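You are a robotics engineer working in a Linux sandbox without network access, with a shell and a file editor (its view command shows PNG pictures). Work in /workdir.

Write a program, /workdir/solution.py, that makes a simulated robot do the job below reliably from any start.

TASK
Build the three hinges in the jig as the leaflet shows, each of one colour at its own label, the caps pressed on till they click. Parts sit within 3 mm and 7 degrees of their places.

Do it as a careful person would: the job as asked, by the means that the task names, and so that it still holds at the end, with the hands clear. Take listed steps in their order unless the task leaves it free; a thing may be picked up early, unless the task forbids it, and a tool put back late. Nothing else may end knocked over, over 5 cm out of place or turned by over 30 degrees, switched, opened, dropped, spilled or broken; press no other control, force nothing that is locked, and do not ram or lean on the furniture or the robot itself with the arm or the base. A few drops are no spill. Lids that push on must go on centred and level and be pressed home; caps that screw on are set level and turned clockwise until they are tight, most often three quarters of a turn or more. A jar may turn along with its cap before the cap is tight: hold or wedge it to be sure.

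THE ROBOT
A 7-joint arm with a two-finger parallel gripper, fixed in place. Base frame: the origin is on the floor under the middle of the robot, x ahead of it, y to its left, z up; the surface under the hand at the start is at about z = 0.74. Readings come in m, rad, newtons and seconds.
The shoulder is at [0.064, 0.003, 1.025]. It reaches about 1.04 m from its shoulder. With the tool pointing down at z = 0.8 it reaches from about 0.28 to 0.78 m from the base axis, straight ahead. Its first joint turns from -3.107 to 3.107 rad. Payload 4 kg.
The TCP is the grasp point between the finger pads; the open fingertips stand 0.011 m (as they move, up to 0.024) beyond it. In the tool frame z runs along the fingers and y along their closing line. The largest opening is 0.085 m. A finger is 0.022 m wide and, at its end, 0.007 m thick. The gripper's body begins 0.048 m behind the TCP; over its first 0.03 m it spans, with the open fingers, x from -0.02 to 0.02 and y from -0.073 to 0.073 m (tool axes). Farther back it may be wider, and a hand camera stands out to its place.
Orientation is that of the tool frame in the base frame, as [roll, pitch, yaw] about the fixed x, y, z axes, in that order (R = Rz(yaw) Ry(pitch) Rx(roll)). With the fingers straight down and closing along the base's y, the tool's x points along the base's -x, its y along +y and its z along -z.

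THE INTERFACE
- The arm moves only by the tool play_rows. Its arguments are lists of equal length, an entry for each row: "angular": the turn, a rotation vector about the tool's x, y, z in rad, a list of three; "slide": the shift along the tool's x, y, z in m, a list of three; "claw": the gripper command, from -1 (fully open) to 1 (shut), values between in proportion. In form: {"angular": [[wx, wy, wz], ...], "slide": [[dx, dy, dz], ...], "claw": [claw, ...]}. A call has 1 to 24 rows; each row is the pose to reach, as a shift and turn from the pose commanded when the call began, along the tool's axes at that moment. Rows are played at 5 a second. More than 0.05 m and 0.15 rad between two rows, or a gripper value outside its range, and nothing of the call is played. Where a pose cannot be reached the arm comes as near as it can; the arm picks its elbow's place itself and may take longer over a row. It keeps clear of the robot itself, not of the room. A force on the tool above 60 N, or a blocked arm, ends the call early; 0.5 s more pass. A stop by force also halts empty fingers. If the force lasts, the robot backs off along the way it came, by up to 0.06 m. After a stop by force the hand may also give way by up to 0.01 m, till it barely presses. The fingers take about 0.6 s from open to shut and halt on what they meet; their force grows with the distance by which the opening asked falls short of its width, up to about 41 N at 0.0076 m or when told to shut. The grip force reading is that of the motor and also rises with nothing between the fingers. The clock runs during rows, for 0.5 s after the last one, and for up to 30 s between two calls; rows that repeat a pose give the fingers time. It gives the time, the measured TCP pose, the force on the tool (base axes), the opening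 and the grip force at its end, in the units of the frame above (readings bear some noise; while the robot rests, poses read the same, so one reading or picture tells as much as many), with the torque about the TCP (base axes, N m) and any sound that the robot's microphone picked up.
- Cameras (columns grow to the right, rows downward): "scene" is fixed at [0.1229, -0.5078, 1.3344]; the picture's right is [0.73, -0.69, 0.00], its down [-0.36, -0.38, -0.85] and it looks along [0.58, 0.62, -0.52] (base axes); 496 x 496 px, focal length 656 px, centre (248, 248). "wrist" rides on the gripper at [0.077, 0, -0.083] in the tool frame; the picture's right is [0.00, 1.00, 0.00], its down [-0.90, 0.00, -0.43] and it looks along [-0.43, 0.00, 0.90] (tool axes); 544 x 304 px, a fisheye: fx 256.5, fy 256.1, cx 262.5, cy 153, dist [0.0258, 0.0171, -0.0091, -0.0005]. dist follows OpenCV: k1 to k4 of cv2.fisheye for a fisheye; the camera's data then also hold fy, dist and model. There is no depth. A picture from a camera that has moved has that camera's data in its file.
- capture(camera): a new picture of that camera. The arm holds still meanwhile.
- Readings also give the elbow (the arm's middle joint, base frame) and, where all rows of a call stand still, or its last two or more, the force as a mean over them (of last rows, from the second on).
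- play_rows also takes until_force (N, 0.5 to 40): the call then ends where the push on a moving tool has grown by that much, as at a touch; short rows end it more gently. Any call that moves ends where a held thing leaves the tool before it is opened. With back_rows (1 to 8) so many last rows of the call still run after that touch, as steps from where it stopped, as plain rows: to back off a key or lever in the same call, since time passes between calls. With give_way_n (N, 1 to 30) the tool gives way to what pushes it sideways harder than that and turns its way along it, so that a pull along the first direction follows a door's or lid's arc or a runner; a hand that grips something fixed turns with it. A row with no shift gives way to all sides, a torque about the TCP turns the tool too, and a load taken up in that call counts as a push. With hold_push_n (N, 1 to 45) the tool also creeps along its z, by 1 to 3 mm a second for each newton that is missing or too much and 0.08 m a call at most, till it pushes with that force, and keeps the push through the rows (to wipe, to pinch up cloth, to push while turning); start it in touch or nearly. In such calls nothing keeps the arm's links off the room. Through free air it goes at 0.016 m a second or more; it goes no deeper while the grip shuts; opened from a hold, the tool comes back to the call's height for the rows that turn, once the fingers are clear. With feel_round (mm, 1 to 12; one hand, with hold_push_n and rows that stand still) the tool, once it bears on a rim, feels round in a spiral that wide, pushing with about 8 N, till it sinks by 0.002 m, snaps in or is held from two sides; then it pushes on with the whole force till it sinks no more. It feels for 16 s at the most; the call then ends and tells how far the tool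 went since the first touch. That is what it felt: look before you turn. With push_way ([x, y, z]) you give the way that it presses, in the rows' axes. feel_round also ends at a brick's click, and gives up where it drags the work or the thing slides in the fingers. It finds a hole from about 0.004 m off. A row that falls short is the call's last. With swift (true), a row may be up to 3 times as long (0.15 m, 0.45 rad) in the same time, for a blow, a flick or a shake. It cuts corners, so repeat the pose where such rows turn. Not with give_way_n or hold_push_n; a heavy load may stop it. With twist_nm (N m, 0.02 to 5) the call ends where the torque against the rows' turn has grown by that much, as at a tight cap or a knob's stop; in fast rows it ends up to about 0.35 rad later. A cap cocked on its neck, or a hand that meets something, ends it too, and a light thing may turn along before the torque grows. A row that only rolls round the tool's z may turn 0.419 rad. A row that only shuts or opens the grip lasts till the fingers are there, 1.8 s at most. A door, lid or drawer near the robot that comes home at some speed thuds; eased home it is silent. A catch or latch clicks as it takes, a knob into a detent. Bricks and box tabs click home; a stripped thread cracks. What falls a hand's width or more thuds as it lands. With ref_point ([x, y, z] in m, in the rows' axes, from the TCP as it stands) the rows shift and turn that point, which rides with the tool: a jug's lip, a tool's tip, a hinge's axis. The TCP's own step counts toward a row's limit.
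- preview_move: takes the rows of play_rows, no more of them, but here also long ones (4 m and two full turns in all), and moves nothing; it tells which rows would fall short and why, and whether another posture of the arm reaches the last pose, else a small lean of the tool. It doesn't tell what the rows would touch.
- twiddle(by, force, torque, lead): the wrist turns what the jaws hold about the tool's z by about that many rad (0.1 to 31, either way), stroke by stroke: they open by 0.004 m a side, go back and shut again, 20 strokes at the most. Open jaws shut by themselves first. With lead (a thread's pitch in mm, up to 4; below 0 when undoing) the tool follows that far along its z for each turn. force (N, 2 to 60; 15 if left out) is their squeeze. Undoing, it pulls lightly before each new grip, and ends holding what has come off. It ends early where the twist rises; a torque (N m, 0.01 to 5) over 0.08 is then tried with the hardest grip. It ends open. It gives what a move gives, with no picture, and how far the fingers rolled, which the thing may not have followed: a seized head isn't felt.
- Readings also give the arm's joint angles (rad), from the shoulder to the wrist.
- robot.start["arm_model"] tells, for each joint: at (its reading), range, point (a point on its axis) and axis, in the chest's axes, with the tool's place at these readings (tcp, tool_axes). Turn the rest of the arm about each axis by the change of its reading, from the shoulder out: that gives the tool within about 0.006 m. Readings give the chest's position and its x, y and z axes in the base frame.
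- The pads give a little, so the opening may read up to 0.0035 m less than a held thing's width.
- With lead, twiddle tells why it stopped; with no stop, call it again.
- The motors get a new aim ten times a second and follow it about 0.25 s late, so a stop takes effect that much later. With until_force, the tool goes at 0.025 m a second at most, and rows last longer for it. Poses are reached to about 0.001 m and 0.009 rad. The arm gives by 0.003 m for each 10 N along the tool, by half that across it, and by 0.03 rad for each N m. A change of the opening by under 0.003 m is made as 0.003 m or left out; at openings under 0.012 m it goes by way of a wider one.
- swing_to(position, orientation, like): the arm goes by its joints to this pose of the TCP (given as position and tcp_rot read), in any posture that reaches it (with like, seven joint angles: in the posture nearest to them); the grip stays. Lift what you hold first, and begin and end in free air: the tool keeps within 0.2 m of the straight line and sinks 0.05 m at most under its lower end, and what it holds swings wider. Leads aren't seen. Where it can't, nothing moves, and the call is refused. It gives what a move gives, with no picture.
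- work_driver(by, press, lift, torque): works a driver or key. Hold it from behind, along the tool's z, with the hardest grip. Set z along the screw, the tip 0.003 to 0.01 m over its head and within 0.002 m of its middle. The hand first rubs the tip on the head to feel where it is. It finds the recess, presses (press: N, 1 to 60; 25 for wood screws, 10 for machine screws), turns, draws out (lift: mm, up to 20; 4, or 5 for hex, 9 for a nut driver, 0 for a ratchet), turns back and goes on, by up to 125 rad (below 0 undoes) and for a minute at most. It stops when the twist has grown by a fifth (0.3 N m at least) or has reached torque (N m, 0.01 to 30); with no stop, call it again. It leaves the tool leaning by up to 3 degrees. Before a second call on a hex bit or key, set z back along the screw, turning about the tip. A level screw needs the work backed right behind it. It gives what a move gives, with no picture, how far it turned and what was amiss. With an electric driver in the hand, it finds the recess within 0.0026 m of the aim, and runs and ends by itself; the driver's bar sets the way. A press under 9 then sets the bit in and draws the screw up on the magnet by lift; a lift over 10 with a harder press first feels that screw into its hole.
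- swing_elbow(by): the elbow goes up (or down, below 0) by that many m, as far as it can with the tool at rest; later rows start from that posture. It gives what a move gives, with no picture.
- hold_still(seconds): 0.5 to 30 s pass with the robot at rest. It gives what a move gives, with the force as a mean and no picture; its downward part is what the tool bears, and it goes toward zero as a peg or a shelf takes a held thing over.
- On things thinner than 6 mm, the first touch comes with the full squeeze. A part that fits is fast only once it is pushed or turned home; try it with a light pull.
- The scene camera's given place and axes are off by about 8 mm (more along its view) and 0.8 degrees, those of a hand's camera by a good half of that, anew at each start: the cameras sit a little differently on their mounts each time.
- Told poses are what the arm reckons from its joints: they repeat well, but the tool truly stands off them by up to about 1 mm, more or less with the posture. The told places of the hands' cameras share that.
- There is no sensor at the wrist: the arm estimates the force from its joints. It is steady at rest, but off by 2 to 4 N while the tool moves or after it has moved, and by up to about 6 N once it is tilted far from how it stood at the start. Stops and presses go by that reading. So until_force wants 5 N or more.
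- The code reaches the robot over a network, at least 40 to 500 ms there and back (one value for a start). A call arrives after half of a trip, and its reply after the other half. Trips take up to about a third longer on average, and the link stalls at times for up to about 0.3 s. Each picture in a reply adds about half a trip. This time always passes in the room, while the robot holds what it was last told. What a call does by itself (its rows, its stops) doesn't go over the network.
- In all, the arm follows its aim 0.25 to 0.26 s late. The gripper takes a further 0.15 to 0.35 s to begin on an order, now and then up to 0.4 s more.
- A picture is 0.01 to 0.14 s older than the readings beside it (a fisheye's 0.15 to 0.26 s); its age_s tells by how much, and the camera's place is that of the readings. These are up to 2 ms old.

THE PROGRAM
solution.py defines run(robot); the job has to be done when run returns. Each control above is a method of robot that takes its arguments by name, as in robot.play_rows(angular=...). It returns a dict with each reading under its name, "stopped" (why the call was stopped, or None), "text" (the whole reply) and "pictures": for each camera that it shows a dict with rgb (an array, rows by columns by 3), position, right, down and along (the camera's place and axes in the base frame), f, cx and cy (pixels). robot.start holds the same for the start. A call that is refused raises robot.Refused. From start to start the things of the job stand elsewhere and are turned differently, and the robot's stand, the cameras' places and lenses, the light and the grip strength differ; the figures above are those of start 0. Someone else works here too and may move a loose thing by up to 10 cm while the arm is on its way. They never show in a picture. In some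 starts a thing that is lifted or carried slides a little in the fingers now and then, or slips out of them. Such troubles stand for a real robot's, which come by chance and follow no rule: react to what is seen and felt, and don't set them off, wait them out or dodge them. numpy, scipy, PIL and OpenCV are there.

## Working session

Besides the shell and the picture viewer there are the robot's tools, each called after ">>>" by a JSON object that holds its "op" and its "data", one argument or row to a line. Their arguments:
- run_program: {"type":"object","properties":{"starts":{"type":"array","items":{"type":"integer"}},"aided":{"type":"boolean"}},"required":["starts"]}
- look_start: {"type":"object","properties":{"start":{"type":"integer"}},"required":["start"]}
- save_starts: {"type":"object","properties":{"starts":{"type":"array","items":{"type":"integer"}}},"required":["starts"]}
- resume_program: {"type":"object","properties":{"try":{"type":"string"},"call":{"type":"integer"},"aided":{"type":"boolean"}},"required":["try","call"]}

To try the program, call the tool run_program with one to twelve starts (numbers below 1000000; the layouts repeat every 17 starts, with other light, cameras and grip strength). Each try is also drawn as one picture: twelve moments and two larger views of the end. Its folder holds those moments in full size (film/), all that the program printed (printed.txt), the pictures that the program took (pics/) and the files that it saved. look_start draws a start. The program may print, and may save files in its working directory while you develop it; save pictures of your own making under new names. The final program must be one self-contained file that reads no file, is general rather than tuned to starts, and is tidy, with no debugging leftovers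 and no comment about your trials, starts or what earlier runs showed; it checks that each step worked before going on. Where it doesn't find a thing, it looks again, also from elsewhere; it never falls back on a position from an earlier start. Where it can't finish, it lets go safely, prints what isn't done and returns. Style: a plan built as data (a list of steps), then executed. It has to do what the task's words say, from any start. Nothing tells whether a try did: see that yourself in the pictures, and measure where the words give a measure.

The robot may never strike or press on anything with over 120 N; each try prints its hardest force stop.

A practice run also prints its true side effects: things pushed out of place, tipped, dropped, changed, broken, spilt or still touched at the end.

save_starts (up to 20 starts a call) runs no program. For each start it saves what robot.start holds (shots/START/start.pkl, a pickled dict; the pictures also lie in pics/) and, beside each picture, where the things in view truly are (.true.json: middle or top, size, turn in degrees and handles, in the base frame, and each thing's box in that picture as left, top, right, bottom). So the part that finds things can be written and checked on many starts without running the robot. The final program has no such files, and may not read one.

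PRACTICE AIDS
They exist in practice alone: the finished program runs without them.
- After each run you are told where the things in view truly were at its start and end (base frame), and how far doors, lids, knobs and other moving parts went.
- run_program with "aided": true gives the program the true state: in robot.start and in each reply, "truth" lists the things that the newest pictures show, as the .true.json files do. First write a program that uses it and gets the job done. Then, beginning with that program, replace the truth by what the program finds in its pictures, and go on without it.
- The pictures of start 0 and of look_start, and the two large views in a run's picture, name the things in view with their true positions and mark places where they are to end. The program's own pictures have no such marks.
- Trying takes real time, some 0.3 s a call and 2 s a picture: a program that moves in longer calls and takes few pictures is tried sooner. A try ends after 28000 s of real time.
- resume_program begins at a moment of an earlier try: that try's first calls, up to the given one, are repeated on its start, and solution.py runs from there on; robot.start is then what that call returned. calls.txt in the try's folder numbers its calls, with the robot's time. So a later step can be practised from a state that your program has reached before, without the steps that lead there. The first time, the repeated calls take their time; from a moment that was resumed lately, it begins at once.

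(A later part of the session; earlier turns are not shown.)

```bash
cd /workdir && cat src/a_geometry.py src/c_arm.py
```

```text
"""Builds three hinges in their jig, in the order of the leaflet.

The parts are found by fitting edge models to pictures of the wrist camera.
Lengths are in millimetres and angles in radians; a pose is a 4 x 4 matrix, in
the base frame unless it is said otherwise.
"""
import contextlib
import copy
import functools
import itertools
import math
from collections import namedtuple

import cv2
import numpy as np
from numpy.linalg import inv, norm
from scipy import ndimage
from scipy.spatial import KDTree
from scipy.spatial.transform import Rotation

PI = math.pi
UP = np.array([0.0, 0.0, 1.0])


class Trouble(Exception):
    """An action did not work; the step may be tried again."""


# ---------------------------------------------------------------- poses

def pose(rotation=np.eye(3), place=(0, 0, 0)):
    matrix = np.eye(4)
    matrix[:3, :3] = rotation
    matrix[:3, 3] = place
    return matrix


def shift(x=0.0, y=0.0, z=0.0):
    return pose(place=(x, y, z))


def turn(axis, angle):
    i, j = {'x': (1, 2), 'y': (2, 0), 'z': (0, 1)}[axis]
    matrix = np.eye(4)
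    matrix[i, i] = matrix[j, j] = math.cos(angle)
    matrix[j, i], matrix[i, j] = math.sin(angle), -math.sin(angle)
    return matrix


def twist(step):
    """The pose of a shift and a rotation vector."""
    return pose(Rotation.from_rotvec(step[3:]).as_matrix(), step[:3])


def untwist(matrix):
    return np.r_[matrix[:3, 3], Rotation.from_matrix(matrix[:3, :3]).as_rotvec()]


def moved(matrix, points):
    return np.asarray(points, float) @ matrix[:3, :3].T + matrix[:3, 3]


def unit(vectors):
    return vectors / (norm(vectors, axis=-1, keepdims=True) + 1e-12)


def angle_between(a, b):
    return math.acos(np.clip(unit(a) @ unit(b), -1, 1))


def bearing(vector):
    return math.atan2(vector[1], vector[0])


def facing(way):
    """A turn that takes the z axis along the way."""
    return turn('z', bearing(way)) @ turn('y', angle_between(way, UP))


def yaws(where, count):
    return [where @ turn('z', yaw) for yaw in np.linspace(0, 2 * PI, count, endpoint=False)]


def spread(low, high, spacing):
    return np.linspace(low, high, max(2, math.ceil((high - low) / spacing) + 1))


def lattice(xs, ys, zs):
    return np.stack(np.meshgrid(xs, ys, zs, indexing='ij'), -1).reshape(-1, 3).astype(float)


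# ---------------------------------------------------------------- shapes
# An edge is an array with a row (point, direction) for each sample of it.

def line(start, end, spacing=1.5):
    start, end = np.array(start, float), np.array(end, float)
    count = max(1, round(norm(end - start) / spacing))
    points = start + np.outer((np.arange(count) + 0.5) / count, end - start)
    return np.c_[points, np.tile(unit(end - start), (count, 1))]


def ring(radius, frame=np.eye(4), spacing=1.5):
    angles = np.linspace(0, 2 * PI, round(2 * PI * radius / spacing), endpoint=False)
    cos, sin, zero = np.cos(angles), np.sin(angles), 0 * angles
    return moved_edge(frame, np.c_[radius * cos, radius * sin, zero, -sin, cos, zero])


def outline(xs, ys, z, spacing):
    corners = [(xs[i], ys[j], z) for i, j in ((0, 0), (1, 0), (1, 1), (0, 1))]
    return np.vstack([line(corners[i - 1], corners[i], spacing) for i in range(4)])


def moved_edge(frame, edge):
    return np.c_[moved(frame, edge[:, :3]), edge[:, 3:] @ frame[:3, :3].T]


def slab_span(starts, ways, low, high):
    """Where rays enter and leave the space between two parallel planes."""
    ways = np.where(abs(ways) < 1e-9, 1e-9, ways)
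    a, b = (low - starts) / ways, (high - starts) / ways
    return np.minimum(a, b), np.maximum(a, b)


def round_span(starts, ways, radius):
    """Where rays enter and leave a circle or a ball about the origin."""
    a, b = (ways ** 2).sum(1) + 1e-12, (starts * ways).sum(1)
    root = np.sqrt(np.maximum(b * b - a * ((starts ** 2).sum(1) - radius ** 2), 0))
    return (-b - root) / a, (-b + root) / a


class Box:
    def __init__(self, xs, ys, zs):
        self.low, self.high = np.sort(np.array([xs, ys, zs], float)).T

    def distance(self, points):
        excess = np.maximum(self.low - points, points - self.high)
        return norm(np.maximum(excess, 0), axis=1) + np.minimum(excess.max(1), 0)

    def span(self, starts, ways, swell):
        enter, leave = slab_span(starts, ways, self.low - swell, self.high + swell)
        return enter.max(1), leave.min(1)

    def corners(self):
        return lattice(*zip(self.low, self.high))

    def edges(self, eye, spacing):
        pairs = itertools.combinations(self.corners(), 2)
        return np.vstack([line(a, b, spacing) for a, b in pairs if (a != b).sum() == 1])

    def skin(self, spacing):
        points = lattice(*[spread(a, b, spacing) for a, b in zip(self.low, self.high)])
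        return points[self.distance(points) > -0.01]


class Rod:
    """A cylinder along the z axis of its frame."""

    def __init__(self, radius, low, high, frame=np.eye(4)):
        self.radius, self.low, self.high = radius, low, high
        self.frame, self.inverse = frame, inv(frame)

    def distance(self, points):
        x, y, z = moved(self.inverse, points).T
        return np.maximum(np.hypot(x, y) - self.radius, np.maximum(self.low - z, z - self.high))

    def span(self, starts, ways, swell):
        starts, ways = moved(self.inverse, starts), ways @ self.frame[:3, :3]
        side = round_span(starts[:, :2], ways[:, :2], self.radius + swell)
        ends = slab_span(starts[:, 2], ways[:, 2], self.low - swell, self.high + swell)
        return np.maximum(side[0], ends[0]), np.minimum(side[1], ends[1])

    def edges(self, eye, spacing):
        eye = moved(self.inverse, eye)
        edges = [ring(self.radius, shift(z=z), spacing) for z in (self.low, self.high)]
        if norm(eye[:2]) > self.radius:
            for sign in (-1, 1):
                angle = bearing(eye) + sign * math.acos(self.radius / norm(eye[:2]))
                x, y = self.radius * math.cos(angle), self.radius * math.sin(angle)
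                edges.append(line((x, y, self.low), (x, y, self.high), spacing))
        return moved_edge(self.frame, np.vstack(edges))

    def skin(self, spacing):
        rings = [ring(self.radius, shift(z=z), spacing) for z in spread(self.low, self.high, spacing)]
        return moved(self.frame, np.vstack(rings)[:, :3])


class Ball:
    def __init__(self, radius, height):
        self.radius, self.centre = radius, height * UP

    def distance(self, points):
        return norm(points - self.centre, axis=1) - self.radius

    def span(self, starts, ways, swell):
        return round_span(starts - self.centre, ways, self.radius + swell)

    def edges(self, eye, spacing):
        sight = eye - self.centre
        lift = self.radius ** 2 / norm(sight)
        frame = shift(*self.centre) @ facing(sight) @ shift(z=lift)
        return ring(math.sqrt(self.radius ** 2 - lift ** 2), frame, spacing)

    def skin(self, spacing):
        return self.centre + self.radius * unit(Box(*[(-1, 1)] * 3).skin(spacing / self.radius))


class Shape:
    """Solids, and marks on their faces such as the mouths of holes."""

    def __init__(self, solids, marks=(), spacing=1.5):
        self.solids, self.marks, self.spacing = list(solids), list(marks), spacing
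        self.skin = np.vstack([solid.skin(2.5 * spacing) for solid in solids])
        low, high = self.skin.min(0), self.skin.max(0)
        self.bounds, self.middle = Box(*zip(low, high)), (low + high) / 2
        self.radius = norm(high - low) / 2

    def __add__(self, other):
        return Shape(self.solids + other.solids, self.marks + other.marks)

    def distance(self, points):
        return np.min([solid.distance(points) for solid in self.solids], 0)

    def hides(self, points, eye, swell=-0.06):
        """Which of the points the shape hides from the eye."""
        ways = unit(eye - points)
        hidden = np.zeros(len(points), bool)
        for solid in self.solids:
            enter, leave = solid.span(points, ways, swell)
            hidden |= leave > np.maximum(enter, 0) + 0.2
        return hidden

    def edges(self, eye):
        """The edges that the eye can see."""
        edges = list(self.marks)
        for solid in self.solids:
            edge = solid.edges(eye, self.spacing)
            for other in self.solids:
                if other is not solid:
                    edge = edge[other.distance(edge[:, :3]) > 0.03]
            edges.append(edge)
        edges = np.vstack(edges)
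        return edges[~self.hides(edges[:, :3], eye)]


def leaf_marks(half, holes):
    """Screw holes, countersunk on one face, and the seams of plate and knuckle."""
    marks = [line((8.55, y, 0), (8.55, y, LEAF_HEIGHT)) for y in (-half, half)]
    for (x, z), (y, radius) in itertools.product(holes, ((half, 2.2), (-half, 4.0))):
        marks.append(ring(radius, shift(x, y, z) @ turn('x', PI / 2)))
    return marks


def jig_marks():
    """The keyhole pockets and their labels."""
    marks = []
    for pocket in POCKETS:
        keyhole = np.vstack([ring(9.25, shift(z=POCKET_DEPTH), 2.5), outline((0, 46), (-2.65, 2.65), POCKET_DEPTH, 2.5)])
        in_slot = (keyhole[:, 0] > 0) & (abs(keyhole[:, 1]) < 2.6) & (keyhole[:, 0] < 10)
        keyhole = keyhole[~in_slot & (norm(keyhole[:, :2], axis=1) > 9.2)]
        label = outline(*LABEL, POCKET_DEPTH, 4)
        marks += [moved_edge(pocket, keyhole), moved_edge(pocket, label)]
    return marks


# A part's frame has its origin in the middle of the lower end, z along the
# hinge's axis and x along a leaf's plate.
KNUCKLE, LEAF_HEIGHT, BORE, CAP_BALL = 8.8, 36.0, 4.1, 14.3
TABLE_HEIGHT, BOARD_THICKNESS, JIG_HEIGHT, POCKET_DEPTH = 740.0, 10.0, 22.0, 12.0
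POCKETS = [shift(x, 6, JIG_HEIGHT - POCKET_DEPTH) for x in (-105, -5, 95)]
LABEL = (-23.3, 47), (-33, -14.7)
SHAPES = {
    'square leaf': Shape(
        [Rod(KNUCKLE, 0, LEAF_HEIGHT), Box((0, 44.8), (-2.25, 2.25), (0, LEAF_HEIGHT))],
        [ring(BORE, shift(z=LEAF_HEIGHT))] + leaf_marks(2.25, [(20, 18), (34, 9), (34, 27)])),
    'round leaf': Shape(
        [Rod(KNUCKLE, 0, LEAF_HEIGHT), Box((0, 21.7), (-2.1, 2.1), (0, LEAF_HEIGHT)),
         Rod(18, -2.1, 2.1, shift(21.7, 0, 18) @ turn('x', PI / 2))],
        [ring(BORE), ring(BORE, shift(z=LEAF_HEIGHT))] + leaf_marks(2.1, [(29, 18)])),
    'pin': Shape([Rod(3.9, 1, 52), Rod(2.9, 0, 53)]),
    'washer': Shape([Rod(KNUCKLE, 0, 5)], [ring(4.45), ring(4.45, shift(z=5))]),
    'cap': Shape([Rod(4, 0, 6.7), Rod(8.75, 6.7, CAP_BALL), Ball(8.75, CAP_BALL)]),
    'pin holder': Shape([Rod(8.5, 0, 16)], [ring(4.3, shift(z=16))]),
    'washer holder': Shape([Rod(6, -9, 0), Rod(3.2, 0, 7)]),
    'cap holder': Shape([Rod(8.5, -1, 6.6)], [ring(4.3, shift(z=6.6))]),
    'jig': Shape([Box((-150, 150), (-30, 30), (0, JIG_HEIGHT))], jig_marks(), 3),
    'label': Shape([Box(*LABEL, (POCKET_DEPTH - 1, POCKET_DEPTH))], spacing=5),
    'leaflet': Shape([Box((-201, 201), (0, 4), (0, 295))], spacing=5),
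}
LEAVES = ('square leaf', 'round leaf')
SLIM_PIN = Shape([Rod(2.9, 0.3, 52.7)])
IN_HOLDER = {kind: SHAPES[kind] + SHAPES[kind + ' holder'] for kind in ('pin', 'washer', 'cap')}

# The ways in which parts rest: the pose on a floor at z = 0, the height of the
# outline that shows from above, and in how many directions it is looked for.
Rest = namedtuple('Rest', 'kind pose level turns holder')
ON_ITS_SIDE = turn('x', PI / 2)
CAP_RESTS = [shift(z=-moved(tilt, SHAPES['cap'].skin)[:, 2].min()) @ tilt
             for tilt in (turn('x', angle) for angle in (0, 0.9, 1.64, 2.43, PI))]
RESTS = [
    Rest('square leaf', shift(), 36, 48, False),
    Rest('round leaf', shift(), 36, 48, False),
    Rest('square leaf', shift(z=KNUCKLE) @ turn('y', 0.147) @ ON_ITS_SIDE, 7, 48, False),
    Rest('round leaf', shift(z=KNUCKLE) @ turn('y', 0.169) @ ON_ITS_SIDE, 7, 48, False),
    Rest('pin', shift(), 16, 1, True),
    Rest('pin', shift(z=3.9) @ ON_ITS_SIDE, 4, 48, False),
    Rest('washer', shift(z=9), 14, 1, True),
    Rest('washer', shift(), 5, 1, False),
    Rest('cap', shift(z=1), 15, 1, True),
    Rest('cap', CAP_RESTS[2], 8, 24, False),
    Rest('cap holder', shift(z=1), 8, 1, False),
]


# ---------------------------------------------------------------- the arm

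WIDEST = 85.0
TOUCH = 9.0     # newtons at which a guarded move ends
HOVER = 55.0    # how high above a grasp the hand stops to look
CAMERA = shift(77, 0, -83.3) @ turn('z', PI / 2) @ turn('x', -0.4446)
HAND_BODY = [
    Box((-20, 20), (-73, 73), (-78, -48)),      # knuckles of the fingers
    Box((-38, 38), (-42, 42), (-140, -78)),     # motor
    Box((38, 96), (-18, 18), (-120, -78)),      # camera
    Box((-60, -38), (-25, 25), (-140, -90)),    # socket
    Box((38, 82), (-46, 46), (-175, -135)),     # vision module
    Box((-46, 46), (-46, 46), (-355, -140)),    # wrist
]
LOWEST_JOINTS = np.array([-2.9, -0.6, -1, 0.36, -2.2, 0, -2.8])
HIGHEST_JOINTS = np.array([2.9, 2.0, 1, 2.4, 2.2, 1.95, 2.8])
LEAST_BEND = 0.2    # a wrist that is any straighter in the plane of the arm may flip over


def joint_room(angles):
    bend = angles[5] * math.cos(angles[4])
    return np.r_[np.minimum(angles - LOWEST_JOINTS, HIGHEST_JOINTS - angles), bend - LEAST_BEND]


def fingertip(opening):
    """How far the fingertips stand beyond the TCP."""
    return math.sqrt(57.5 ** 2 - (opening / 2 - 5.7) ** 2) - 33


def fingers(opening):
    """The two pads and then the links behind them, in the tool's frame."""
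    tip, inner = fingertip(opening), opening / 2
    sections = ((11, 7.5, tip - 37.5, tip), (13.5, 17, tip - 40, tip - 21), (19.5, 31, -48, tip - 37))
    return [Box((-half, half), (side * inner, side * min(inner + thickness, 73)), (back, front))
            for half, thickness, back, front in sections for side in (-1, 1)]


def pointing(heading, pitch):
    """Fingers down, the camera towards the heading, then pitched that way too."""
    return turn('z', heading) @ turn('y', -pitch) @ turn('x', PI)


class Arm:
    """Moves the tool, and knows what it reaches with the elbow up."""

    def __init__(self, robot):
        self.robot, self.claw, self.clicks = robot, -1.0, 0
        model = robot.start['arm_model']
        chest = pose(np.array(robot.start['chest axes']).T, 1e3 * np.array(robot.start['chest position']))
        joints = moved(chest, 1e3 * np.array(model['point'] + [model['tcp']]))
        self.shoulder = np.r_[joints[0, :2], joints[1, 2]]
        self.links = [norm(joints[i + 2] - joints[i]) for i in (1, 3, 5)]
        self.note(robot.start, np.eye(4))

    def note(self, reply, aim):
        """Keeps the readings, and the commanded pose as far as they bear it out."""
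        self.reply = reply
        self.clicks += 'snap' in reply.get('text', '')
        self.at = pose(Rotation.from_euler('xyz', reply['tcp_rot']).as_matrix(), 1e3 * np.array(reply['position']))
        self.opening = 1e3 * reply['gripper_width']
        self.force = np.array(reply.get('mean force', reply['force']), float)
        error = untwist(inv(aim) @ self.at)
        self.aim = pose((aim if norm(error[3:]) < 0.016 else self.at)[:3, :3],
                        (aim if norm(error[:3]) < 1.8 else self.at)[:3, 3])

    def joints(self, tool, slack=0.0):
        """The joint angles for a pose of the tool, or None if it is out of reach."""
        upper, fore, hand = self.links
        wrist = tool[:3, 3] - hand * tool[:3, 2] - self.shoulder
        cosine = (wrist @ wrist - upper ** 2 - fore ** 2) / (2 * upper * fore)
        elbow = math.acos(min(max(cosine, -1), 1))
        lean = angle_between(wrist, UP) - math.atan2(fore * math.sin(elbow), upper + fore * math.cos(elbow))
        rest = (turn('z', bearing(wrist)) @ turn('y', lean + elbow)).T @ tool
        angles = np.array([bearing(wrist), lean, 0, elbow, -bearing(rest[:3, 2]),
                           angle_between(rest[:3, 2], UP), math.atan2(rest[2, 1], rest[2, 0])])
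        return angles if joint_room(angles).min() > -slack else None

    def tool_at(self, q):
        upper, fore, hand = [shift(z=length) for length in self.links]
        return (shift(*self.shoulder) @ turn('z', q[0]) @ turn('y', q[1]) @ upper @ turn('z', -q[2])
                @ turn('y', q[3]) @ fore @ turn('z', -q[4]) @ turn('y', q[5]) @ hand @ turn('z', PI - q[6]))

    def strain(self, tool):
        """A cost that grows as the joints near their limits."""
        angles = self.joints(tool)
        if angles is None:
            return math.inf
        return (np.maximum(1 - joint_room(angles) / 0.35, 0) ** 2).sum() + 0.15 * angles[4] ** 2 + 0.02 * angles[6] ** 2

    def play(self, poses, **options):
        """Plays the poses as rows, and tells whether the tool went all the way."""
        for first in range(0, len(poses), 24):
            batch = poses[first:first + 24]
            steps = np.array([untwist(inv(self.aim) @ row) for row in batch])
            reply = self.robot.play_rows(slide=(steps[:, :3] / 1e3).tolist(), angular=steps[:, 3:].tolist(),
                                         claw=[self.claw] * len(batch), **options)
            self.note(reply, batch[-1])
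            if self.reply['stopped'] or 'out of reach' in self.reply['text']:
                return False
        return True

    def follow(self, path, stride, **options):
        """Plays rows along a path, which is a function from 0..1 to poses."""
        marks = np.linspace(0, 1, 41)
        poses = [path(t) for t in marks]
        steps = np.array([untwist(inv(a) @ b) for a, b in zip(poses, poses[1:])])
        sizes = np.maximum(norm(steps[:, :3], axis=1) / stride, norm(steps[:, 3:], axis=1) / 0.115)
        rows = np.r_[0, np.cumsum(sizes + 1e-9)]
        stops = np.interp(np.linspace(0, rows[-1], math.ceil(rows[-1]) + 1)[1:], rows, marks)
        return self.play([path(t) for t in stops] + [poses[-1]], **options)

    def slide(self, goal, stride=20.0, **options):
        """Goes to the goal in a straight line."""
        start = self.aim
        way = untwist(inv(start) @ goal)
        return self.follow(lambda t: start @ twist(t * way), stride, **options)

    def steer(self, goal, tip, heights):
        """Comes down over the goal by stages, and keeps the tip, a point of the tool, in line by the readings."""
        if not self.slide(shift(z=heights[0]) @ goal @ inv(self.at) @ self.aim, 10):
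            return False
        for height in heights[1:]:
            error = moved(goal, tip) + height * UP - moved(self.at, tip)
            if not self.slide(shift(*error) @ self.aim, 3, until_force=TOUCH):
                return False
        return True

    def rise(self, height):
        return self.slide(shift(z=height) @ self.aim, 10)

    def rest(self):
        return self.play([self.aim] * 2)

    def press_till_click(self):
        """Pushes down harder and harder, holding the hand in line as the arm bends, and eases off again."""
        start, unloaded, clicks, sent = self.at, self.force[2], self.clicks, np.eye(4)
        while self.clicks == clicks and self.force[2] - unloaded < 45 and norm(sent[:3, 3]) < 70:
            error = untwist(inv(self.at) @ shift(z=self.at[2, 3] - start[2, 3]) @ start)
            step = twist(0.6 * error - np.r_[2.5 * self.at[2, :3], 0, 0, 0])
            if not self.play([self.aim @ step] * 2):
                return
            sent = sent @ step
        self.slide(self.aim @ inv(sent), 5)

    def swing(self, goal):
        """Goes to the goal by the joints, which also brings the elbow up."""
        reply = self.robot.swing_to(position=(goal[:3, 3] / 1e3).tolist(), like=self.joints(goal, 1).tolist(),
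                                    orientation=Rotation.from_matrix(goal[:3, :3]).as_euler('xyz').tolist())
        self.note(reply, goal)

    def unwind(self, home):
        """Brings a wrist that has flipped over back, in the free air at home."""
        if self.reply['joint angles'][5] < 0 or abs(self.reply['joint angles'][4]) > 2:
            self.rise(HOVER)
            self.slide(pose(self.aim[:3, :3], home[:3, 3]))
            self.swing(home)

    def lift_elbow(self):
        """The arm lets its elbow wander, which costs it reach."""
        if abs(self.reply['joint angles'][2]) > 0.5:
            self.note(self.robot.swing_elbow(by=0.4), self.aim)

    def grip(self, opening):
        self.claw = float(np.clip(1 - 2 * opening / WIDEST, -1, 1))
        self.play([self.aim] * 5)
```

```bash
cd /workdir && cat src/f_planner.py
```

```text
# ---------------------------------------------------------------- planning

GAPE = 14.0         # how much wider than a part the fingers open
MARGIN = 4.0        # what the body of the hand keeps from things
PLAYS = [(MARGIN, GAPE), (2.0, 10.0), (0.0, 6.0)]   # margins and gapes for ever tighter places
SET_DOWN_COST = 3.0

# A pinch closes along the y axis of its frame, which is given in the part's frame.
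Pinch = namedtuple('Pinch', 'frame width cost')
# A grip is the tool's pose in the part's frame.
Grasp = namedtuple('Grasp', 'grip width cost')
Move = namedtuple('Move', 'cost grasp start gape place', defaults=[None] * 4)


def leaf_pinches(tip, height, slope):
    """Across the knuckle; from end to end; and lengthwise, for a leaf that stands or lies on either face."""
    middle, length, lengthwise = (tip - KNUCKLE) / 2, tip + KNUCKLE, turn('z', PI / 2)
    return ([Pinch(shift(z=27) @ turn('z', skew), 2 * KNUCKLE, abs(skew)) for skew in (0, -0.24, 0.24, -0.48, 0.48)]
            + [Pinch(shift(5, 0, LEAF_HEIGHT / 2) @ turn('x', PI / 2), LEAF_HEIGHT, 0.5),
               Pinch(shift(middle, 0, height) @ lengthwise, length, 1.0)]
            + [Pinch(turn('z', face * slope) @ shift(middle, -face * 4.8, height) @ lengthwise, length, 1.5)
               for face in (-1, 1)])


PINCHES = {
    'square leaf': leaf_pinches(44.8, 27, 0.147),
    'round leaf': leaf_pinches(39.7, 18, 0.169),
    'pin': [Pinch(shift(z=38), 7.8, 0), Pinch(shift(z=45), 7.8, 0.2), Pinch(shift(z=26.5), 7.8, 1),
            Pinch(shift(z=26.5) @ turn('x', PI / 2), 53, 2)],
    'washer': [Pinch(shift(z=3.5), 17.6, 0)],
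    'cap': [Pinch(shift(z=13.8), 17.5, 0), Pinch(shift(z=11.5) @ turn('x', PI / 2), 23, 2)],
}


@functools.cache
def hand_boxes(opening, margin):
    """The hand as arrays of low and high corners, all corners, and the margin that each box keeps."""
    boxes = fingers(opening) + HAND_BODY
    margins = np.array([0, 0] + [margin - 2.5] * 4 + [margin] * len(HAND_BODY))
    return (np.array([box.low for box in boxes]), np.array([box.high for box in boxes]),
            np.vstack([box.corners() for box in boxes]), margins)


def hand_gaps(points, opening, margin):
    """How far points, in the tool's frame, stay outside the hand and its margins."""
    lows, highs, _, margins = hand_boxes(round(opening, 1), margin)
    excess = np.maximum(lows - points[:, None], points[:, None] - highs)
    return (norm(np.maximum(excess, 0), axis=2) + np.minimum(excess.max(2), 0) - margins).min(1)


@functools.cache
def grasps_of(kind):
    """Every pinch from every side, with the part deep in the pads or near a corner of them."""
    return [Grasp(pinch.frame @ turn('y', angle) @ turn('z', flip) @ shift(aside, 0, depth - fingertip(pinch.width)),
                  pinch.width, pinch.cost + 2.5 / depth + 2 / (11 - abs(aside)))
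            for pinch, angle, flip, depth, aside in itertools.product(
                PINCHES[kind], np.linspace(0, 2 * PI, 44, endpoint=False), (0, PI), (2.5, 4.5, 7, 10), (0, -4, 4, -8, 8))]


class Space:
    """The room that the hand has on the bench, leaving out the part that it handles."""

    def __init__(self, bench, handled=None, margin=MARGIN):
        self.bench, self.margin = bench, margin
        clouds = [(moved(slab.pose, slab.shape.bounds.edges(None, 4)[:, :3]), 0.5) for slab in bench.slabs]
        clouds += [(thing.points(), 0.7 if thing.placed else 2.5) for thing in bench.parts if thing is not handled]
        clouds += [(holder.points(), 0.7) for holder in bench.holders]
        if handled and handled.holder:
            clouds.append((handled.bare_holder().points(), 0.7))
        clutter = bench.clutter
        for part in bench.parts:
            clutter = clutter[norm((clutter - part.middle)[:, :2], axis=1) > part.shape.radius + 25]
        patch = lattice(np.arange(-36, 37, 12), np.arange(-36, 37, 12), [10])
        clutter = np.vstack([clutter] + [bench.ground(hint) + patch for hint in bench.hints])
        clouds += [(bench.leaflet.points(), 8.0), (clutter + CLUTTER_HEIGHT * UP, 8.0), (clutter + 15 * UP, 8.0)]
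        self.points = np.vstack([points for points, _ in clouds])
        self.halos = np.concatenate([np.full(len(points), halo) for points, halo in clouds])

    def crowding(self, tool, opening):
        """0 where the hand is well clear, up to 1 where it only just fits, and infinite where it does not."""
        _, _, corners, margins = hand_boxes(round(opening, 1), self.margin)
        corners = moved(tool, corners)
        if (corners[:, 2] - np.repeat(margins, 8) < self.bench.floor(corners) - 0.4).any():
            return math.inf
        points = moved(inv(tool), self.points)
        near = (abs(points[:, 0] - 18) < 98) & (abs(points[:, 1]) < 93) & (points[:, 2] < 45)
        gaps = hand_gaps(points[near], opening, self.margin) - self.halos[near]
        if gaps.min(initial=1) < 0:
            return math.inf
        return 1 - gaps[self.halos[near] > 1].min(initial=10) / 10

    def lets_pass(self, tool, opening, load=None):
        """Whether the hand, with some play, and the thing that it carries are clear of everything."""
        if load:
            points = load.points()
            near = norm(self.points - load.middle, axis=1) < load.shape.radius + 20
            if (points[:, 2] < self.bench.floor(points) + 8).any() or (load.distance(self.points[near]) < 8).any():
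                return False
        return self.crowding(tool, opening) < 0.7 and self.crowding(shift(z=-10) @ tool, opening) < math.inf

    def free_spots(self, near, count):
        """Level spots with much room around them, at an easy reach."""
        length, width, _ = self.bench.board.shape.bounds.high
        spots = moved(self.bench.board.pose, lattice(np.arange(-length, length, 20), np.arange(-width - 70, width, 20), [0]))
        spots[:, 2] = self.bench.floor(spots)
        tree = KDTree(self.points[:, :2])
        room, tall_room = tree.query(spots[:, :2])[0], KDTree(self.points[self.halos > 0.6, :2]).query(spots[:, :2])[0]
        costs = (abs(norm(spots[:, :2], axis=1) - 520) + 0.1 * norm(spots - near, axis=1) - np.minimum(tall_room, 150)
                 + 1e3 * (room < 45) + 1e3 * (spots[:, 2] > self.bench.floors[1]))
        chosen = []
        for spot in spots[costs.argsort()]:
            if all(norm(spot - other) > 90 for other in chosen):
                chosen.append(spot)
        return [shift(*spot) for spot in chosen[:count]]


class Station:
    """The ways to hold a part at one of some places, worked out as they are asked for."""

    def __init__(self, planner, places, care=1.0, gape=GAPE):
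        self.planner, self.gape, self.known = planner, gape, {}
        turns = 1 if planner.part.kind in LEAVES else 24    # a turned part may face any way
        self.places = [place._replace(pose=where) for place in places for where in yaws(place.pose, turns)]
        upward = np.einsum('pi,gij->gpj', [place.pose[2] for place in self.places], planner.grips)
        pitch, roll = np.arccos(np.clip(-upward[..., 2], -1, 1)), abs(upward[..., 1])
        self.bounds = np.where((pitch < 1.1) & (roll < 0.35), care * pitch ** 2 + 20 * roll ** 2, math.inf)

    def best(self, index):
        """The least cost of a grasp here, and the place for it."""
        if index not in self.known:
            self.known[index] = self.work_out(self.planner.grasps[index], self.bounds[index])
        return self.known[index]

    def work_out(self, grasp, bounds):
        arm, space = self.planner.arm, self.planner.space
        options = [(bound + arm.strain(place.pose @ grasp.grip), place)
                   for bound, place in zip(bounds, self.places) if bound < math.inf]
        best = math.inf, None
        for cost, place in sorted(options, key=lambda option: option[0]):
            tool, wide = place.pose @ grasp.grip, grasp.width + self.gape
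            for lift, opening in ((0, grasp.width), (0, wide), (HOVER / 2, wide), (HOVER, wide)):
                if cost < best[0]:
                    cost += space.crowding(shift(z=lift) @ tool, opening) / 2
            if cost < best[0] and arm.joints(shift(z=HOVER) @ tool) is not None:
                best = cost, place
        return best


class Planner:
    """Finds the next move of a part: to its seat, or else to where it can be gripped anew."""

    def __init__(self, arm, bench, part, margin, gape):
        self.arm, self.bench, self.part, self.space = arm, bench, part, Space(bench, part, margin)
        self.grasps = grasps_of(part.kind)
        self.grips = np.array([grasp.grip for grasp in self.grasps])
        self.costs = np.array([grasp.cost for grasp in self.grasps])
        self.spots = [where for spot in self.space.free_spots(part.middle, 2) for where in yaws(spot, 12)]
        poses = [part.pose] + [end_over_end(part)] * (part.kind == 'pin' and not part.holder)
        self.start = Station(self, [Place(where) for where in poses], gape=gape)

    def fits_in_hand(self, grasp):
        return hand_gaps(moved(inv(grasp.grip), self.part.own_shape.skin), grasp.width + 0.8, 2.5).min() > 0

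    def link(self, start, end, limit=math.inf):
        """The cheapest move from one station to another."""
        leaving, arriving = self.costs + start.bounds.min(1), end.bounds.min(1)
        best = Move(limit)
        for index in (leaving + arriving).argsort():
            if leaving[index] + arriving[index] >= best.cost:
                break
            cost, source = start.best(index)
            cost += self.costs[index]
            if cost + arriving[index] < best.cost:
                extra, place = end.best(index)
                if cost + extra < best.cost and self.fits_in_hand(self.grasps[index]):
                    best = Move(cost + extra, self.grasps[index], source.pose, start.gape, place)
        return best

    def set_downs(self):
        """Where the part can be stood up, and where it can be laid down."""
        kind = self.part.kind
        stands = [Place(spot) for spot in self.spots]
        if kind in ('pin', 'cap'):
            stands = [Place(holder.pose, holder.shape.bounds.high[2], holder)
                      for holder in self.bench.holders if holder.kind == kind + ' holder']
        lying = [Thing(kind, spot @ rest.pose) for rest in RESTS for spot in self.spots
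                 if rest.kind == kind and rest.pose[2, 2] < 0.5]
        return [stands, [Place(where) for thing in lying for where in (thing.pose, end_over_end(thing))]]

    def next_move(self, seat):
        """A part that stands heads for its seat; a fallen one is stood up first."""
        stands = is_upright(self.part)
        goals, *detours = filter(None, [[seat] if stands else [], *self.set_downs()])
        onward = Station(self, goals, care=4 if stands else 1)
        best = self.link(self.start, onward)
        for count, places in enumerate(detours, 1):
            toll = count * SET_DOWN_COST
            if best.cost < toll + 1:
                break
            for place in places:
                halt = Station(self, [place])
                first = self.link(self.start, halt, best.cost - toll)
                second = self.link(halt, onward, best.cost - toll - first.cost) if first.grasp else first
                if second.grasp:
                    best = first._replace(cost=first.cost + second.cost + toll)
            onward = Station(self, places)
        return best

    def move_aside(self):
        """A move into the open for the part as it lies."""
        foot = np.r_[self.part.middle[:2], self.part.points()[:, 2].min() - 2]
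        return self.link(self.start, Station(self, [Place(spot @ shift(*-foot) @ self.part.pose) for spot in self.spots]))


def plan_move(arm, bench, part, seat=None):
    for margin, gape in PLAYS:
        planner = Planner(arm, bench, part, margin, gape)
        move = planner.next_move(seat)
        if move.grasp:
            return move
    return planner.move_aside()
```

```bash
cd /workdir && cat src/g_job.py
```

```text
# ---------------------------------------------------------------- the job

# The rounds of the camera over the board: the lines that it follows, its heading
# against the board's y axis, and how far around the board it searches.
Sweep = namedtuple('Sweep', 'lines heading margin')
SWEEPS = [Sweep((-130, 50), 0.0, 110), Sweep((-240, -70, 90), 0.6, 200), Sweep((-280, -130, 20, 120), -0.6, 250)]
TRUE_ENOUGH = 0.06      # how far a leaf may be turned from its place
TRIES = 10              # how often a part may meet a rim before it is gripped anew
CLOSE_LOOKS = 9         # how many hints are followed before the camera goes round again
STRAIGHT_DOWN = 0.44    # the pitch of the hand at which its camera looks straight down
# By how much a slipped pose in the fingers has to match the picture better than the old one.
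SLIP_SHOWS = {'square leaf': -0.01, 'round leaf': -0.01, 'pin': 0.08, 'washer': 0.12, 'cap': 0.12}
DETOURS = [(0, 0), (30, 0), (60, 0), (60, 50), (100, 0), (100, 70), (140, 40), (140, 140), (180, 240)]


class Builder:
    """Carries out the steps of the plan. A step that does not work raises Trouble."""

    def __init__(self, robot):
        self.robot, self.arm, self.bench = robot, Arm(robot), Bench()
        self.mount = None                       # how the camera sits, once that is measured
        self.first_views = []                   # the bench as it was at the start
        self.held = self.grip = None            # the part in the hand, and the tool's pose in its frame

    # ------------------------------------------------ moving and looking

    def carried(self, tool):
        return self.held and Thing(self.held.kind, tool @ inv(self.grip))

    def check_hold(self):
        if self.held and self.arm.reply['stopped']:
            self.arm.rest()
        if self.held and self.arm.opening < 4:
            lost, self.held = self.carried(self.arm.at), None
            self.bench.hints.append(lost.middle)
            raise Trouble(f'the {lost.kind} slipped out of the hand')

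    def expect(self, arrived, complaint):
        """Raises Trouble if the part has left the hand or a move has not arrived."""
        self.check_hold()
        if not arrived:
            raise Trouble(complaint)

    def way_to(self, goal):
        """Stretches of a path in joint space, raised and drawn in as far as it takes to be clear."""
        arm, space = self.arm, Space(self.bench, self.held)

        def stretch(a, b):
            return lambda t: arm.tool_at(a + t * (b - a))

        def blocked(path):
            count = math.ceil(norm(path(1)[:3, 3] - path(0)[:3, 3]) / 12) + 8
            return sum(not space.lets_pass(tool, arm.opening, self.carried(tool))
                       for tool in map(path, np.linspace(0, 1, count)))

        ways = []
        for lift, pull in DETOURS:
            raised = [shift(*-pull * unit(end[:3, 3] * (1, 1, 0)) + lift * UP) @ end for end in (arm.aim, goal)]
            stops = [arm.joints(arm.aim, PI)] + [arm.joints(tool, 0.15) for tool in raised + [goal]]
            if all(stop is not None for stop in stops):
                paths = [stretch(a, b) for a, b in zip(stops, stops[1:]) if norm(a - b) > 1e-4]
                ways.append((sum(map(blocked, paths)), paths))
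                if not ways[-1][0]:
                    break
        return min(ways, key=lambda way: way[0], default=(0, None))

    def travel(self, goal):
        self.arm.unwind(self.home)
        tight, paths = self.way_to(goal)
        self.expect(paths is not None, 'there is no way for the hand')
        for path in paths:
            self.expect(self.arm.follow(path, 30, **({'until_force': 2 * TOUCH} if tight else {})),
                        'the arm was stopped on its way')
        self.arm.lift_elbow()

    def look(self):
        self.expect(self.arm.rest(), 'the arm does not come to rest')
        picture = self.robot.capture(camera='wrist')['pictures']['wrist']
        if self.mount is None:
            return View(picture, np.eye(4), self.arm.opening, 6)
        return View(picture, self.mount, self.arm.opening)

    def look_at(self, target, distance, attitudes):
        """Takes pictures of the target, each with the hand near a heading and a pitch, and no two of them alike."""
        views, space = [], Space(self.bench)
        for heading, pitch in attitudes:
            sight, options = (pointing(self.outward + heading, pitch) @ CAMERA)[:3, 2], []
            for swerve, tilt, back in lattice(np.radians(range(-180, 180, 15)), np.radians(range(-25, 60, 10)), (0, 50)):
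                hand = pointing(self.outward + heading + swerve, tilt)
                along, eye = (hand @ CAMERA)[:3, 2:].T
                tool = shift(*target - (distance + back) * along - eye) @ hand
                sameness = sum(max(0.4 - angle_between(along, view.camera[:3, 2]), 0) for view in views)
                cost = 4 * angle_between(along, sight) + abs(swerve) + back / 50 + 10 * sameness + self.arm.strain(tool)
                options.append((cost, tool))
            for cost, tool in sorted(options, key=lambda option: option[0]):
                if cost < math.inf and space.lets_pass(shift(z=-10) @ tool, self.arm.opening):
                    self.travel(tool)
                    views.append(self.look())
                    break
        return views

    @property
    def outward(self):
        return bearing(self.bench.board.pose[:3, 1])

    @property
    def home(self):
        shoulder = self.arm.shoulder
        return shift(*shoulder) @ turn('z', bearing(self.bench.board.pose[:3, 3] - shoulder)) @ shift(420) @ pointing(0, 0)

    def sweep(self, sweep):
        self.arm.grip(WIDEST)
        length = self.bench.board.shape.bounds.high[0] + sweep.margin - 175
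        xs, views = spread(-length, length, 160), []
        for y in sweep.lines:
            for x in xs:
                views += self.look_at(moved(self.bench.board.pose, (x, y, 0)), 280, [(sweep.heading, STRAIGHT_DOWN)])
            xs = xs[::-1]
        return views

    # ------------------------------------------------ finding things

    def survey(self):
        """Finds the board, the jig and the parts, and measures how the camera sits on the hand."""
        bench = self.bench
        scene = self.robot.capture(camera='scene') if bench.board else self.robot.start
        bench.find_board(Chart([View(scene['pictures']['scene'])], shift(400), 700, 1100, 4))
        self.arm.swing(self.home)
        views = self.sweep(SWEEPS[0])
        bench.find_board(bench.chart(views, 140, 2))

        rough = bench.spot_jig(views)
        target = (moved(rough, JIG_HEIGHT * UP) + moved(bench.board.pose, (0, -70, 10))) / 2
        close = self.look_at(target, 215, [(1, 0.1), (2.1, -0.1), (-1, 0.1), (-2.1, -0.1), (0, 0.7)])
        self.mount = bench.find_jig(rough, best_views(target, views, 2) + close)

        self.first_views, close = ([View(view.picture, self.mount, WIDEST) for view in group] for group in (views, close))
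        bench.find_board(bench.chart(self.first_views, 140, 2))
        bench.read_labels(self.first_views + close)
        bench.find_surroundings(self.first_views)
        bench.find_parts(self.first_views + close, SWEEPS[0].margin)

    def follow_hints(self):
        """Looks closely at the hinted places, from above and from three sides, till all parts are known."""
        bench = self.bench
        for _ in range(CLOSE_LOOKS):
            if bench.complete or not bench.hints:
                break
            place = bench.ground(bench.hints[0]) + 12 * UP
            self.arm.grip(WIDEST)
            views = self.look_at(place, 175, [(0, STRAIGHT_DOWN), (-1.2, -0.15), (0.6, -0.15), (2.5, -0.1)])
            bench.hints = [hint for hint in bench.hints if norm((hint - place)[:2]) > 15]
            if len(views) > 1:
                bench.recognise(place, views)
        bench.hints = []

    def search(self, sweep):
        """Goes round for hints. The first round repeats that of the survey, and looks for what has changed."""
        bench, views = self.bench, []
        if sweep is SWEEPS[0]:
            self.arm.grip(WIDEST)
            for earlier in self.first_views:
                self.travel(earlier.tool)
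                views.append(self.look())
            bench.recheck(views)
        else:
            views = self.sweep(sweep)
        bench.mute(views)
        bench.hint_at(bench.resting(bench.chart(views, sweep.margin, 1.3)), views)
        if sweep is SWEEPS[0]:
            bench.hints[1:1] = bench.changes(views, self.first_views)[:3]

    def find(self, kind, hinge):
        """The loose part for a hinge. Any missing part is searched for, and this one further and further round."""
        for sweep in [None] + SWEEPS:
            if sweep:
                self.search(sweep)
            self.follow_hints()
            if self.bench.loose(kind, hinge) and (sweep or self.bench.complete):
                return self.bench.loose(kind, hinge)
        raise Trouble(f'no {kind} is to be found')

    def confirm(self, part, view, strictness):
        if not self.bench.ranked([part], [view], strictness):
            self.bench.doubt(part)
            raise Trouble(f'the {part.kind} is not where it should be')

    def locate(self, part, view):
        if part.kind != 'cap' or is_upright(part):
            align(part, [view], self.bench.scenery, (4, 4, 0, 0, 0, 0.09 * (part.kind in LEAVES)))
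            fit([part], [view], self.bench.scenery, RESTING, (3, 3, 2, 2, 1.5))
        self.confirm(part, view, 1.0)

    def measure_grip(self, view):
        """Sees how the part sits between the fingers: nearly as it was taken, unless it has clearly slipped."""
        view = View(view.picture, self.mount, self.arm.opening, 0.3)
        kept, slipped = self.carried(view.tool), self.carried(view.tool)
        pads = view.tool @ shift(z=fingertip(self.arm.opening) - 5)
        fit([kept], [view], [], (0.6, 0.4, 0.2, 0.005, 0.006, 0.02), (3, 2, 2, 1.5), pads)

        # A picture tells neither the distance nor the tilt of a short part, nor the tilt of a leaf seen end on.
        short, leaf = kept.shape.radius < 20, kept.kind in LEAVES
        end_on = abs(unit(kept.middle - view.eye) @ kept.pose[:3, 2]) > 0.9
        across, pivot, swivel = 0.2 if short and not end_on else 1, 0.27 * (not (short or leaf and end_on)), 0.27 * leaf
        frame = shift(*pads[:3, 3]) @ turn('z', bearing(pads[:3, 1]) - PI / 2) if short else pads
        align(slipped, [view], [], (0, 0, 9, 0, pivot, swivel), frame)
        fit([slipped], [view], [], (across, 0.5, 3, 0.01, 0.006 + pivot / 3, 0.02 + swivel / 2), (4, 3, 2, 2, 1.5), frame)
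        gain = evidence(slipped, [view], []).share - evidence(kept, [view], []).share
        self.grip = inv((slipped if gain > SLIP_SHOWS[kept.kind] else kept).pose) @ view.tool

    def aim_at(self, place, view):
        """The place, shifted to where the picture shows the mouth or the tip of its host."""
        if place.host is None:
            return place.pose
        host, others = copy.copy(place.host), self.bench.besides(place.host)
        mouth, lean = place.pose @ shift(z=place.depth), 0.02 if host.placed else 1e-4
        doubt_of_height = 0.01 + 3 * norm(view.tool[:2, 2])     # it cancels out while the hand points down
        fit([host], [view], others, (1.2, 1.2, doubt_of_height, lean, lean, 0.02), (4, 3, 2, 1.5), mouth)
        x, y, _ = moved(host.pose @ inv(place.host.pose), mouth[:3, 3]) - mouth[:3, 3]
        return shift(x, y) @ place.pose

    def is_seated(self, part):
        """Looks whether a part that has been let go is down on its seat and faces the right way."""
        view, scenery = self.look(), self.bench.scenery
        upright, base = part.pose, shift(*part.pose[:3, 3])
        align(part, [view], scenery, (0, 0, 6, 0, 0, 0.18 * (part.kind in LEAVES)), base)
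        fit([part], [view], scenery, (0.4, 0.4, 1, 0.02, 0.02, 0.05), (3, 2, 2, 1.5), base)
        error = untwist(inv(upright) @ part.pose)
        self.confirm(part, view, 0.45)
        if error[2] < 5.5 and abs(error[5]) < TRUE_ENOUGH:
            part.pose = shift(z=-error[2]) @ part.pose
            return True
        return False

    # ------------------------------------------------ handling parts

    def tip_height(self, tool, opening):
        corners = moved(tool, np.vstack([pad.corners() for pad in fingers(opening)[:2]]))
        return (corners[:, 2] - self.bench.floor(corners)).min()

    def feel_floor(self, goal, tip):
        """Touches the floor with the fingertips, and returns to the goal, whose height is set true by that."""
        arm = self.arm
        arm.slide(shift(z=-self.tip_height(arm.at, arm.opening) - 7) @ arm.aim, 1.2, until_force=TOUCH)
        goal = shift(z=np.clip(self.tip_height(arm.at, arm.opening), -4, 3)) @ goal
        arm.steer(goal, tip, (2, 0))
        return goal

    def take_hold(self, part, grasp, gape):
        arm = self.arm
        self.travel(shift(z=HOVER) @ part.pose @ grasp.grip)
        arm.grip(grasp.width + gape)
        view = self.look()
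        self.locate(part, view)

        goal, tip = part.pose @ grasp.grip @ inv(view.tool) @ arm.at, fingertip(grasp.width) * UP
        arm.steer(goal, tip, (HOVER - 10, 12, 4, 0))
        if norm(arm.at[:3, 3] - goal[:3, 3]) < 3:
            if self.tip_height(goal, grasp.width) < 2:
                goal = self.feel_floor(goal, tip)
            arm.grip(0)
        if abs(arm.opening - grasp.width) > 4:
            self.bench.miss(part)
            raise Trouble(f'the fingers did not get hold of the {part.kind}')
        off_goal = (inv(goal) @ arm.at)[:3, 3]
        self.held, self.grip = part, grasp.grip @ shift(*off_goal * (1, 0, 1))      # the pads centre it along y

    def pick(self, part, move):
        part.pose = move.start
        self.take_hold(part, move.grasp, move.gape)
        self.bench.remove(part)
        self.expect(self.arm.rise(HOVER), f'the {part.kind} does not come free')

    def aim_over(self, place, side):
        """Brings the held part near its place, a little to one side, and returns the tool's pose that will seat it."""
        tool = place.pose @ self.grip
        aside = unit(tool[:3, 0] * (1, 1, 0)) * -14 + unit(tool[:3, 1] * (1, 1, 0)) * side
        self.travel(shift(*aside + (place.depth + 18) * UP) @ tool)
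        view = self.look()
        self.measure_grip(view)
        return self.aim_at(place, view) @ self.grip @ inv(view.tool) @ self.arm.at

    def lower_into(self, place):
        """Slides the held part down. If it meets a rim, the camera looks again and the aim goes on along a spiral."""
        arm = self.arm
        for k in range(TRIES):
            goal, foot = self.aim_over(place, 10 + 2 * k if k % 2 == 0 else -10), inv(self.grip)[:3, 3]
            aside = turn('z', bearing(goal[:3, 0]))[:3, :2] @ (0.75 * math.cos(2.4 * k), 0.5 * math.sin(2.4 * k))
            if arm.steer(shift(*aside * math.sqrt(max(k - 1, 0))) @ goal, foot, place.depth + np.array([14, 9, 5, 2])):
                arm.slide(shift(z=-place.depth - 3) @ arm.aim, 1.5, until_force=TOUCH)
            self.check_hold()
            left = (moved(arm.at, foot) - moved(goal, foot))[2]
            if not place.host or left < max(0.55 * place.depth, 3):
                return
            self.expect(arm.rise(place.depth + 12 - left), f'the {self.held.kind} is stuck')
        raise Trouble(f'the {self.held.kind} does not go in')

    def let_go(self):
        self.held = None
        self.arm.grip(max(self.arm.opening, 8) + GAPE)
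        self.arm.rise(np.clip(TABLE_HEIGHT + 250 - self.arm.at[2, 3], 0, HOVER))

    def press_home(self, cap):
        """Presses a loose cap down with the tips of the shut fingers, and tells whether it has clicked."""
        arm, tip, clicks = self.arm, fingertip(0) * UP, self.arm.clicks
        crown = moved(cap.pose, CAP_BALL * UP) - KNUCKLE * arm.aim[:3, 2]
        goal = shift(*crown - moved(arm.aim, tip)) @ arm.aim
        arm.grip(0)
        if arm.steer(goal, tip, (12, 6, 3)):
            arm.slide(shift(z=-8) @ arm.aim, 1.5, until_force=TOUCH)
        if arm.clicks == clicks and abs(arm.at[2, 3] - goal[2, 3]) < 4:
            arm.press_till_click()
        self.expect(arm.rise(HOVER / 2), 'the hand does not come free')
        return arm.clicks > clicks

    def carry(self, part, seat=None):
        """Moves a part one stage on its way, and tells whether that has brought it home."""
        move, clicks = plan_move(self.arm, self.bench, part, seat), self.arm.clicks
        if not move.grasp:
            self.bench.miss(part)
            raise Trouble(f'the hand finds no way to take the {part.kind}')
        self.pick(part, move)
        self.lower_into(move.place)
        on_hinge, left = bool(seat) and move.place.host is seat.host, self.carried(self.arm.at)
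        self.let_go()
        self.bench.add(part, shift(z=-SEATS[part.kind].drop * on_hinge) @ move.place.pose, move.place.host)
        if not is_upright(part):
            self.bench.doubt(part)
        if on_hinge and part.kind == 'cap':
            return self.arm.clicks > clicks or self.press_home(left)
        return on_hinge and self.is_seated(part)

    def stand_up_fallen(self):
        """Fallen parts are easier to get at while the jig is empty. What fails now is tried again in its turn."""
        tried = []
        for _ in range(2 * len(HINGES)):
            self.follow_hints()
            part = next((part for part in self.bench.parts if not is_upright(part) and part.kind not in tried), None)
            if part is None:
                return
            try:
                self.carry(part)
            except Trouble as trouble:
                print(f'left for later: {trouble}')
                tried.append(part.kind)
                self.recover()

    def mount_part(self, kind, hinge):
        """Puts a part on its hinge, by way of set-downs where it needs another grip."""
        for _ in range(5):
            part = self.find(kind, hinge)
            part.hinge = hinge
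            if self.carry(part, self.bench.seat(kind, hinge)):
                part.placed = True
                return
        raise Trouble(f'the {kind} could not be brought home')

    def set_down(self):
        """Lowers what the hand holds on a free spot, as it hangs."""
        arm, lowest = self.arm, self.carried(self.arm.aim).points()[:, 2].min()
        spot, = Space(self.bench).free_spots(arm.aim[:3, 3], 1)
        over = shift(z=arm.aim[2, 3] - lowest + 30) @ pose(arm.aim[:3, :3])
        self.travel(min((where @ over for where in yaws(spot, 24)), key=arm.strain))
        arm.slide(shift(z=-33) @ arm.aim, 3, until_force=TOUCH)

    def recover(self):
        """Empties the hand and gets it clear of the bench."""
        with contextlib.suppress(Trouble, self.robot.Refused):
            if self.held:
                self.set_down()
        if self.held:
            self.bench.hints.append(self.carried(self.arm.at).middle)
        self.let_go()

    def withdraw(self):
        if self.bench.jig:
            self.travel(self.home)


Step = namedtuple('Step', 'name action arguments')
WITHDRAWAL = Step('take the hand away', Builder.withdraw, ())
PLAN = [
    Step('survey the bench', Builder.survey, ()),
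    Step('stand fallen parts up', Builder.stand_up_fallen, ()),
    *[Step(f'put the {kind} on hinge {hinge + 1}', Builder.mount_part, (kind, hinge))
      for kind in SEATS for hinge in HINGES],
    WITHDRAWAL,
]
ATTEMPTS = 10
NUMERICAL_ERRORS = (ArithmeticError, IndexError, ValueError, cv2.error)     # a poor picture can cause these


def attempt(builder, step):
    """Tries a step till it works, and tells whether it did."""
    for _ in range(ATTEMPTS):
        try:
            step.action(builder, *step.arguments)
            return True
        except (Trouble, builder.robot.Refused, *NUMERICAL_ERRORS) as trouble:
            print(f'{step.name}: {trouble}')
            builder.recover()
    return False


def run(robot):
    builder = Builder(robot)
    for index, step in enumerate(PLAN):
        if not attempt(builder, step):
            attempt(builder, WITHDRAWAL)
            print('Not done:', '; '.join(step.name for step in PLAN[index:] if step is not WITHDRAWAL))
            return
    print('The three hinges are built.')
```

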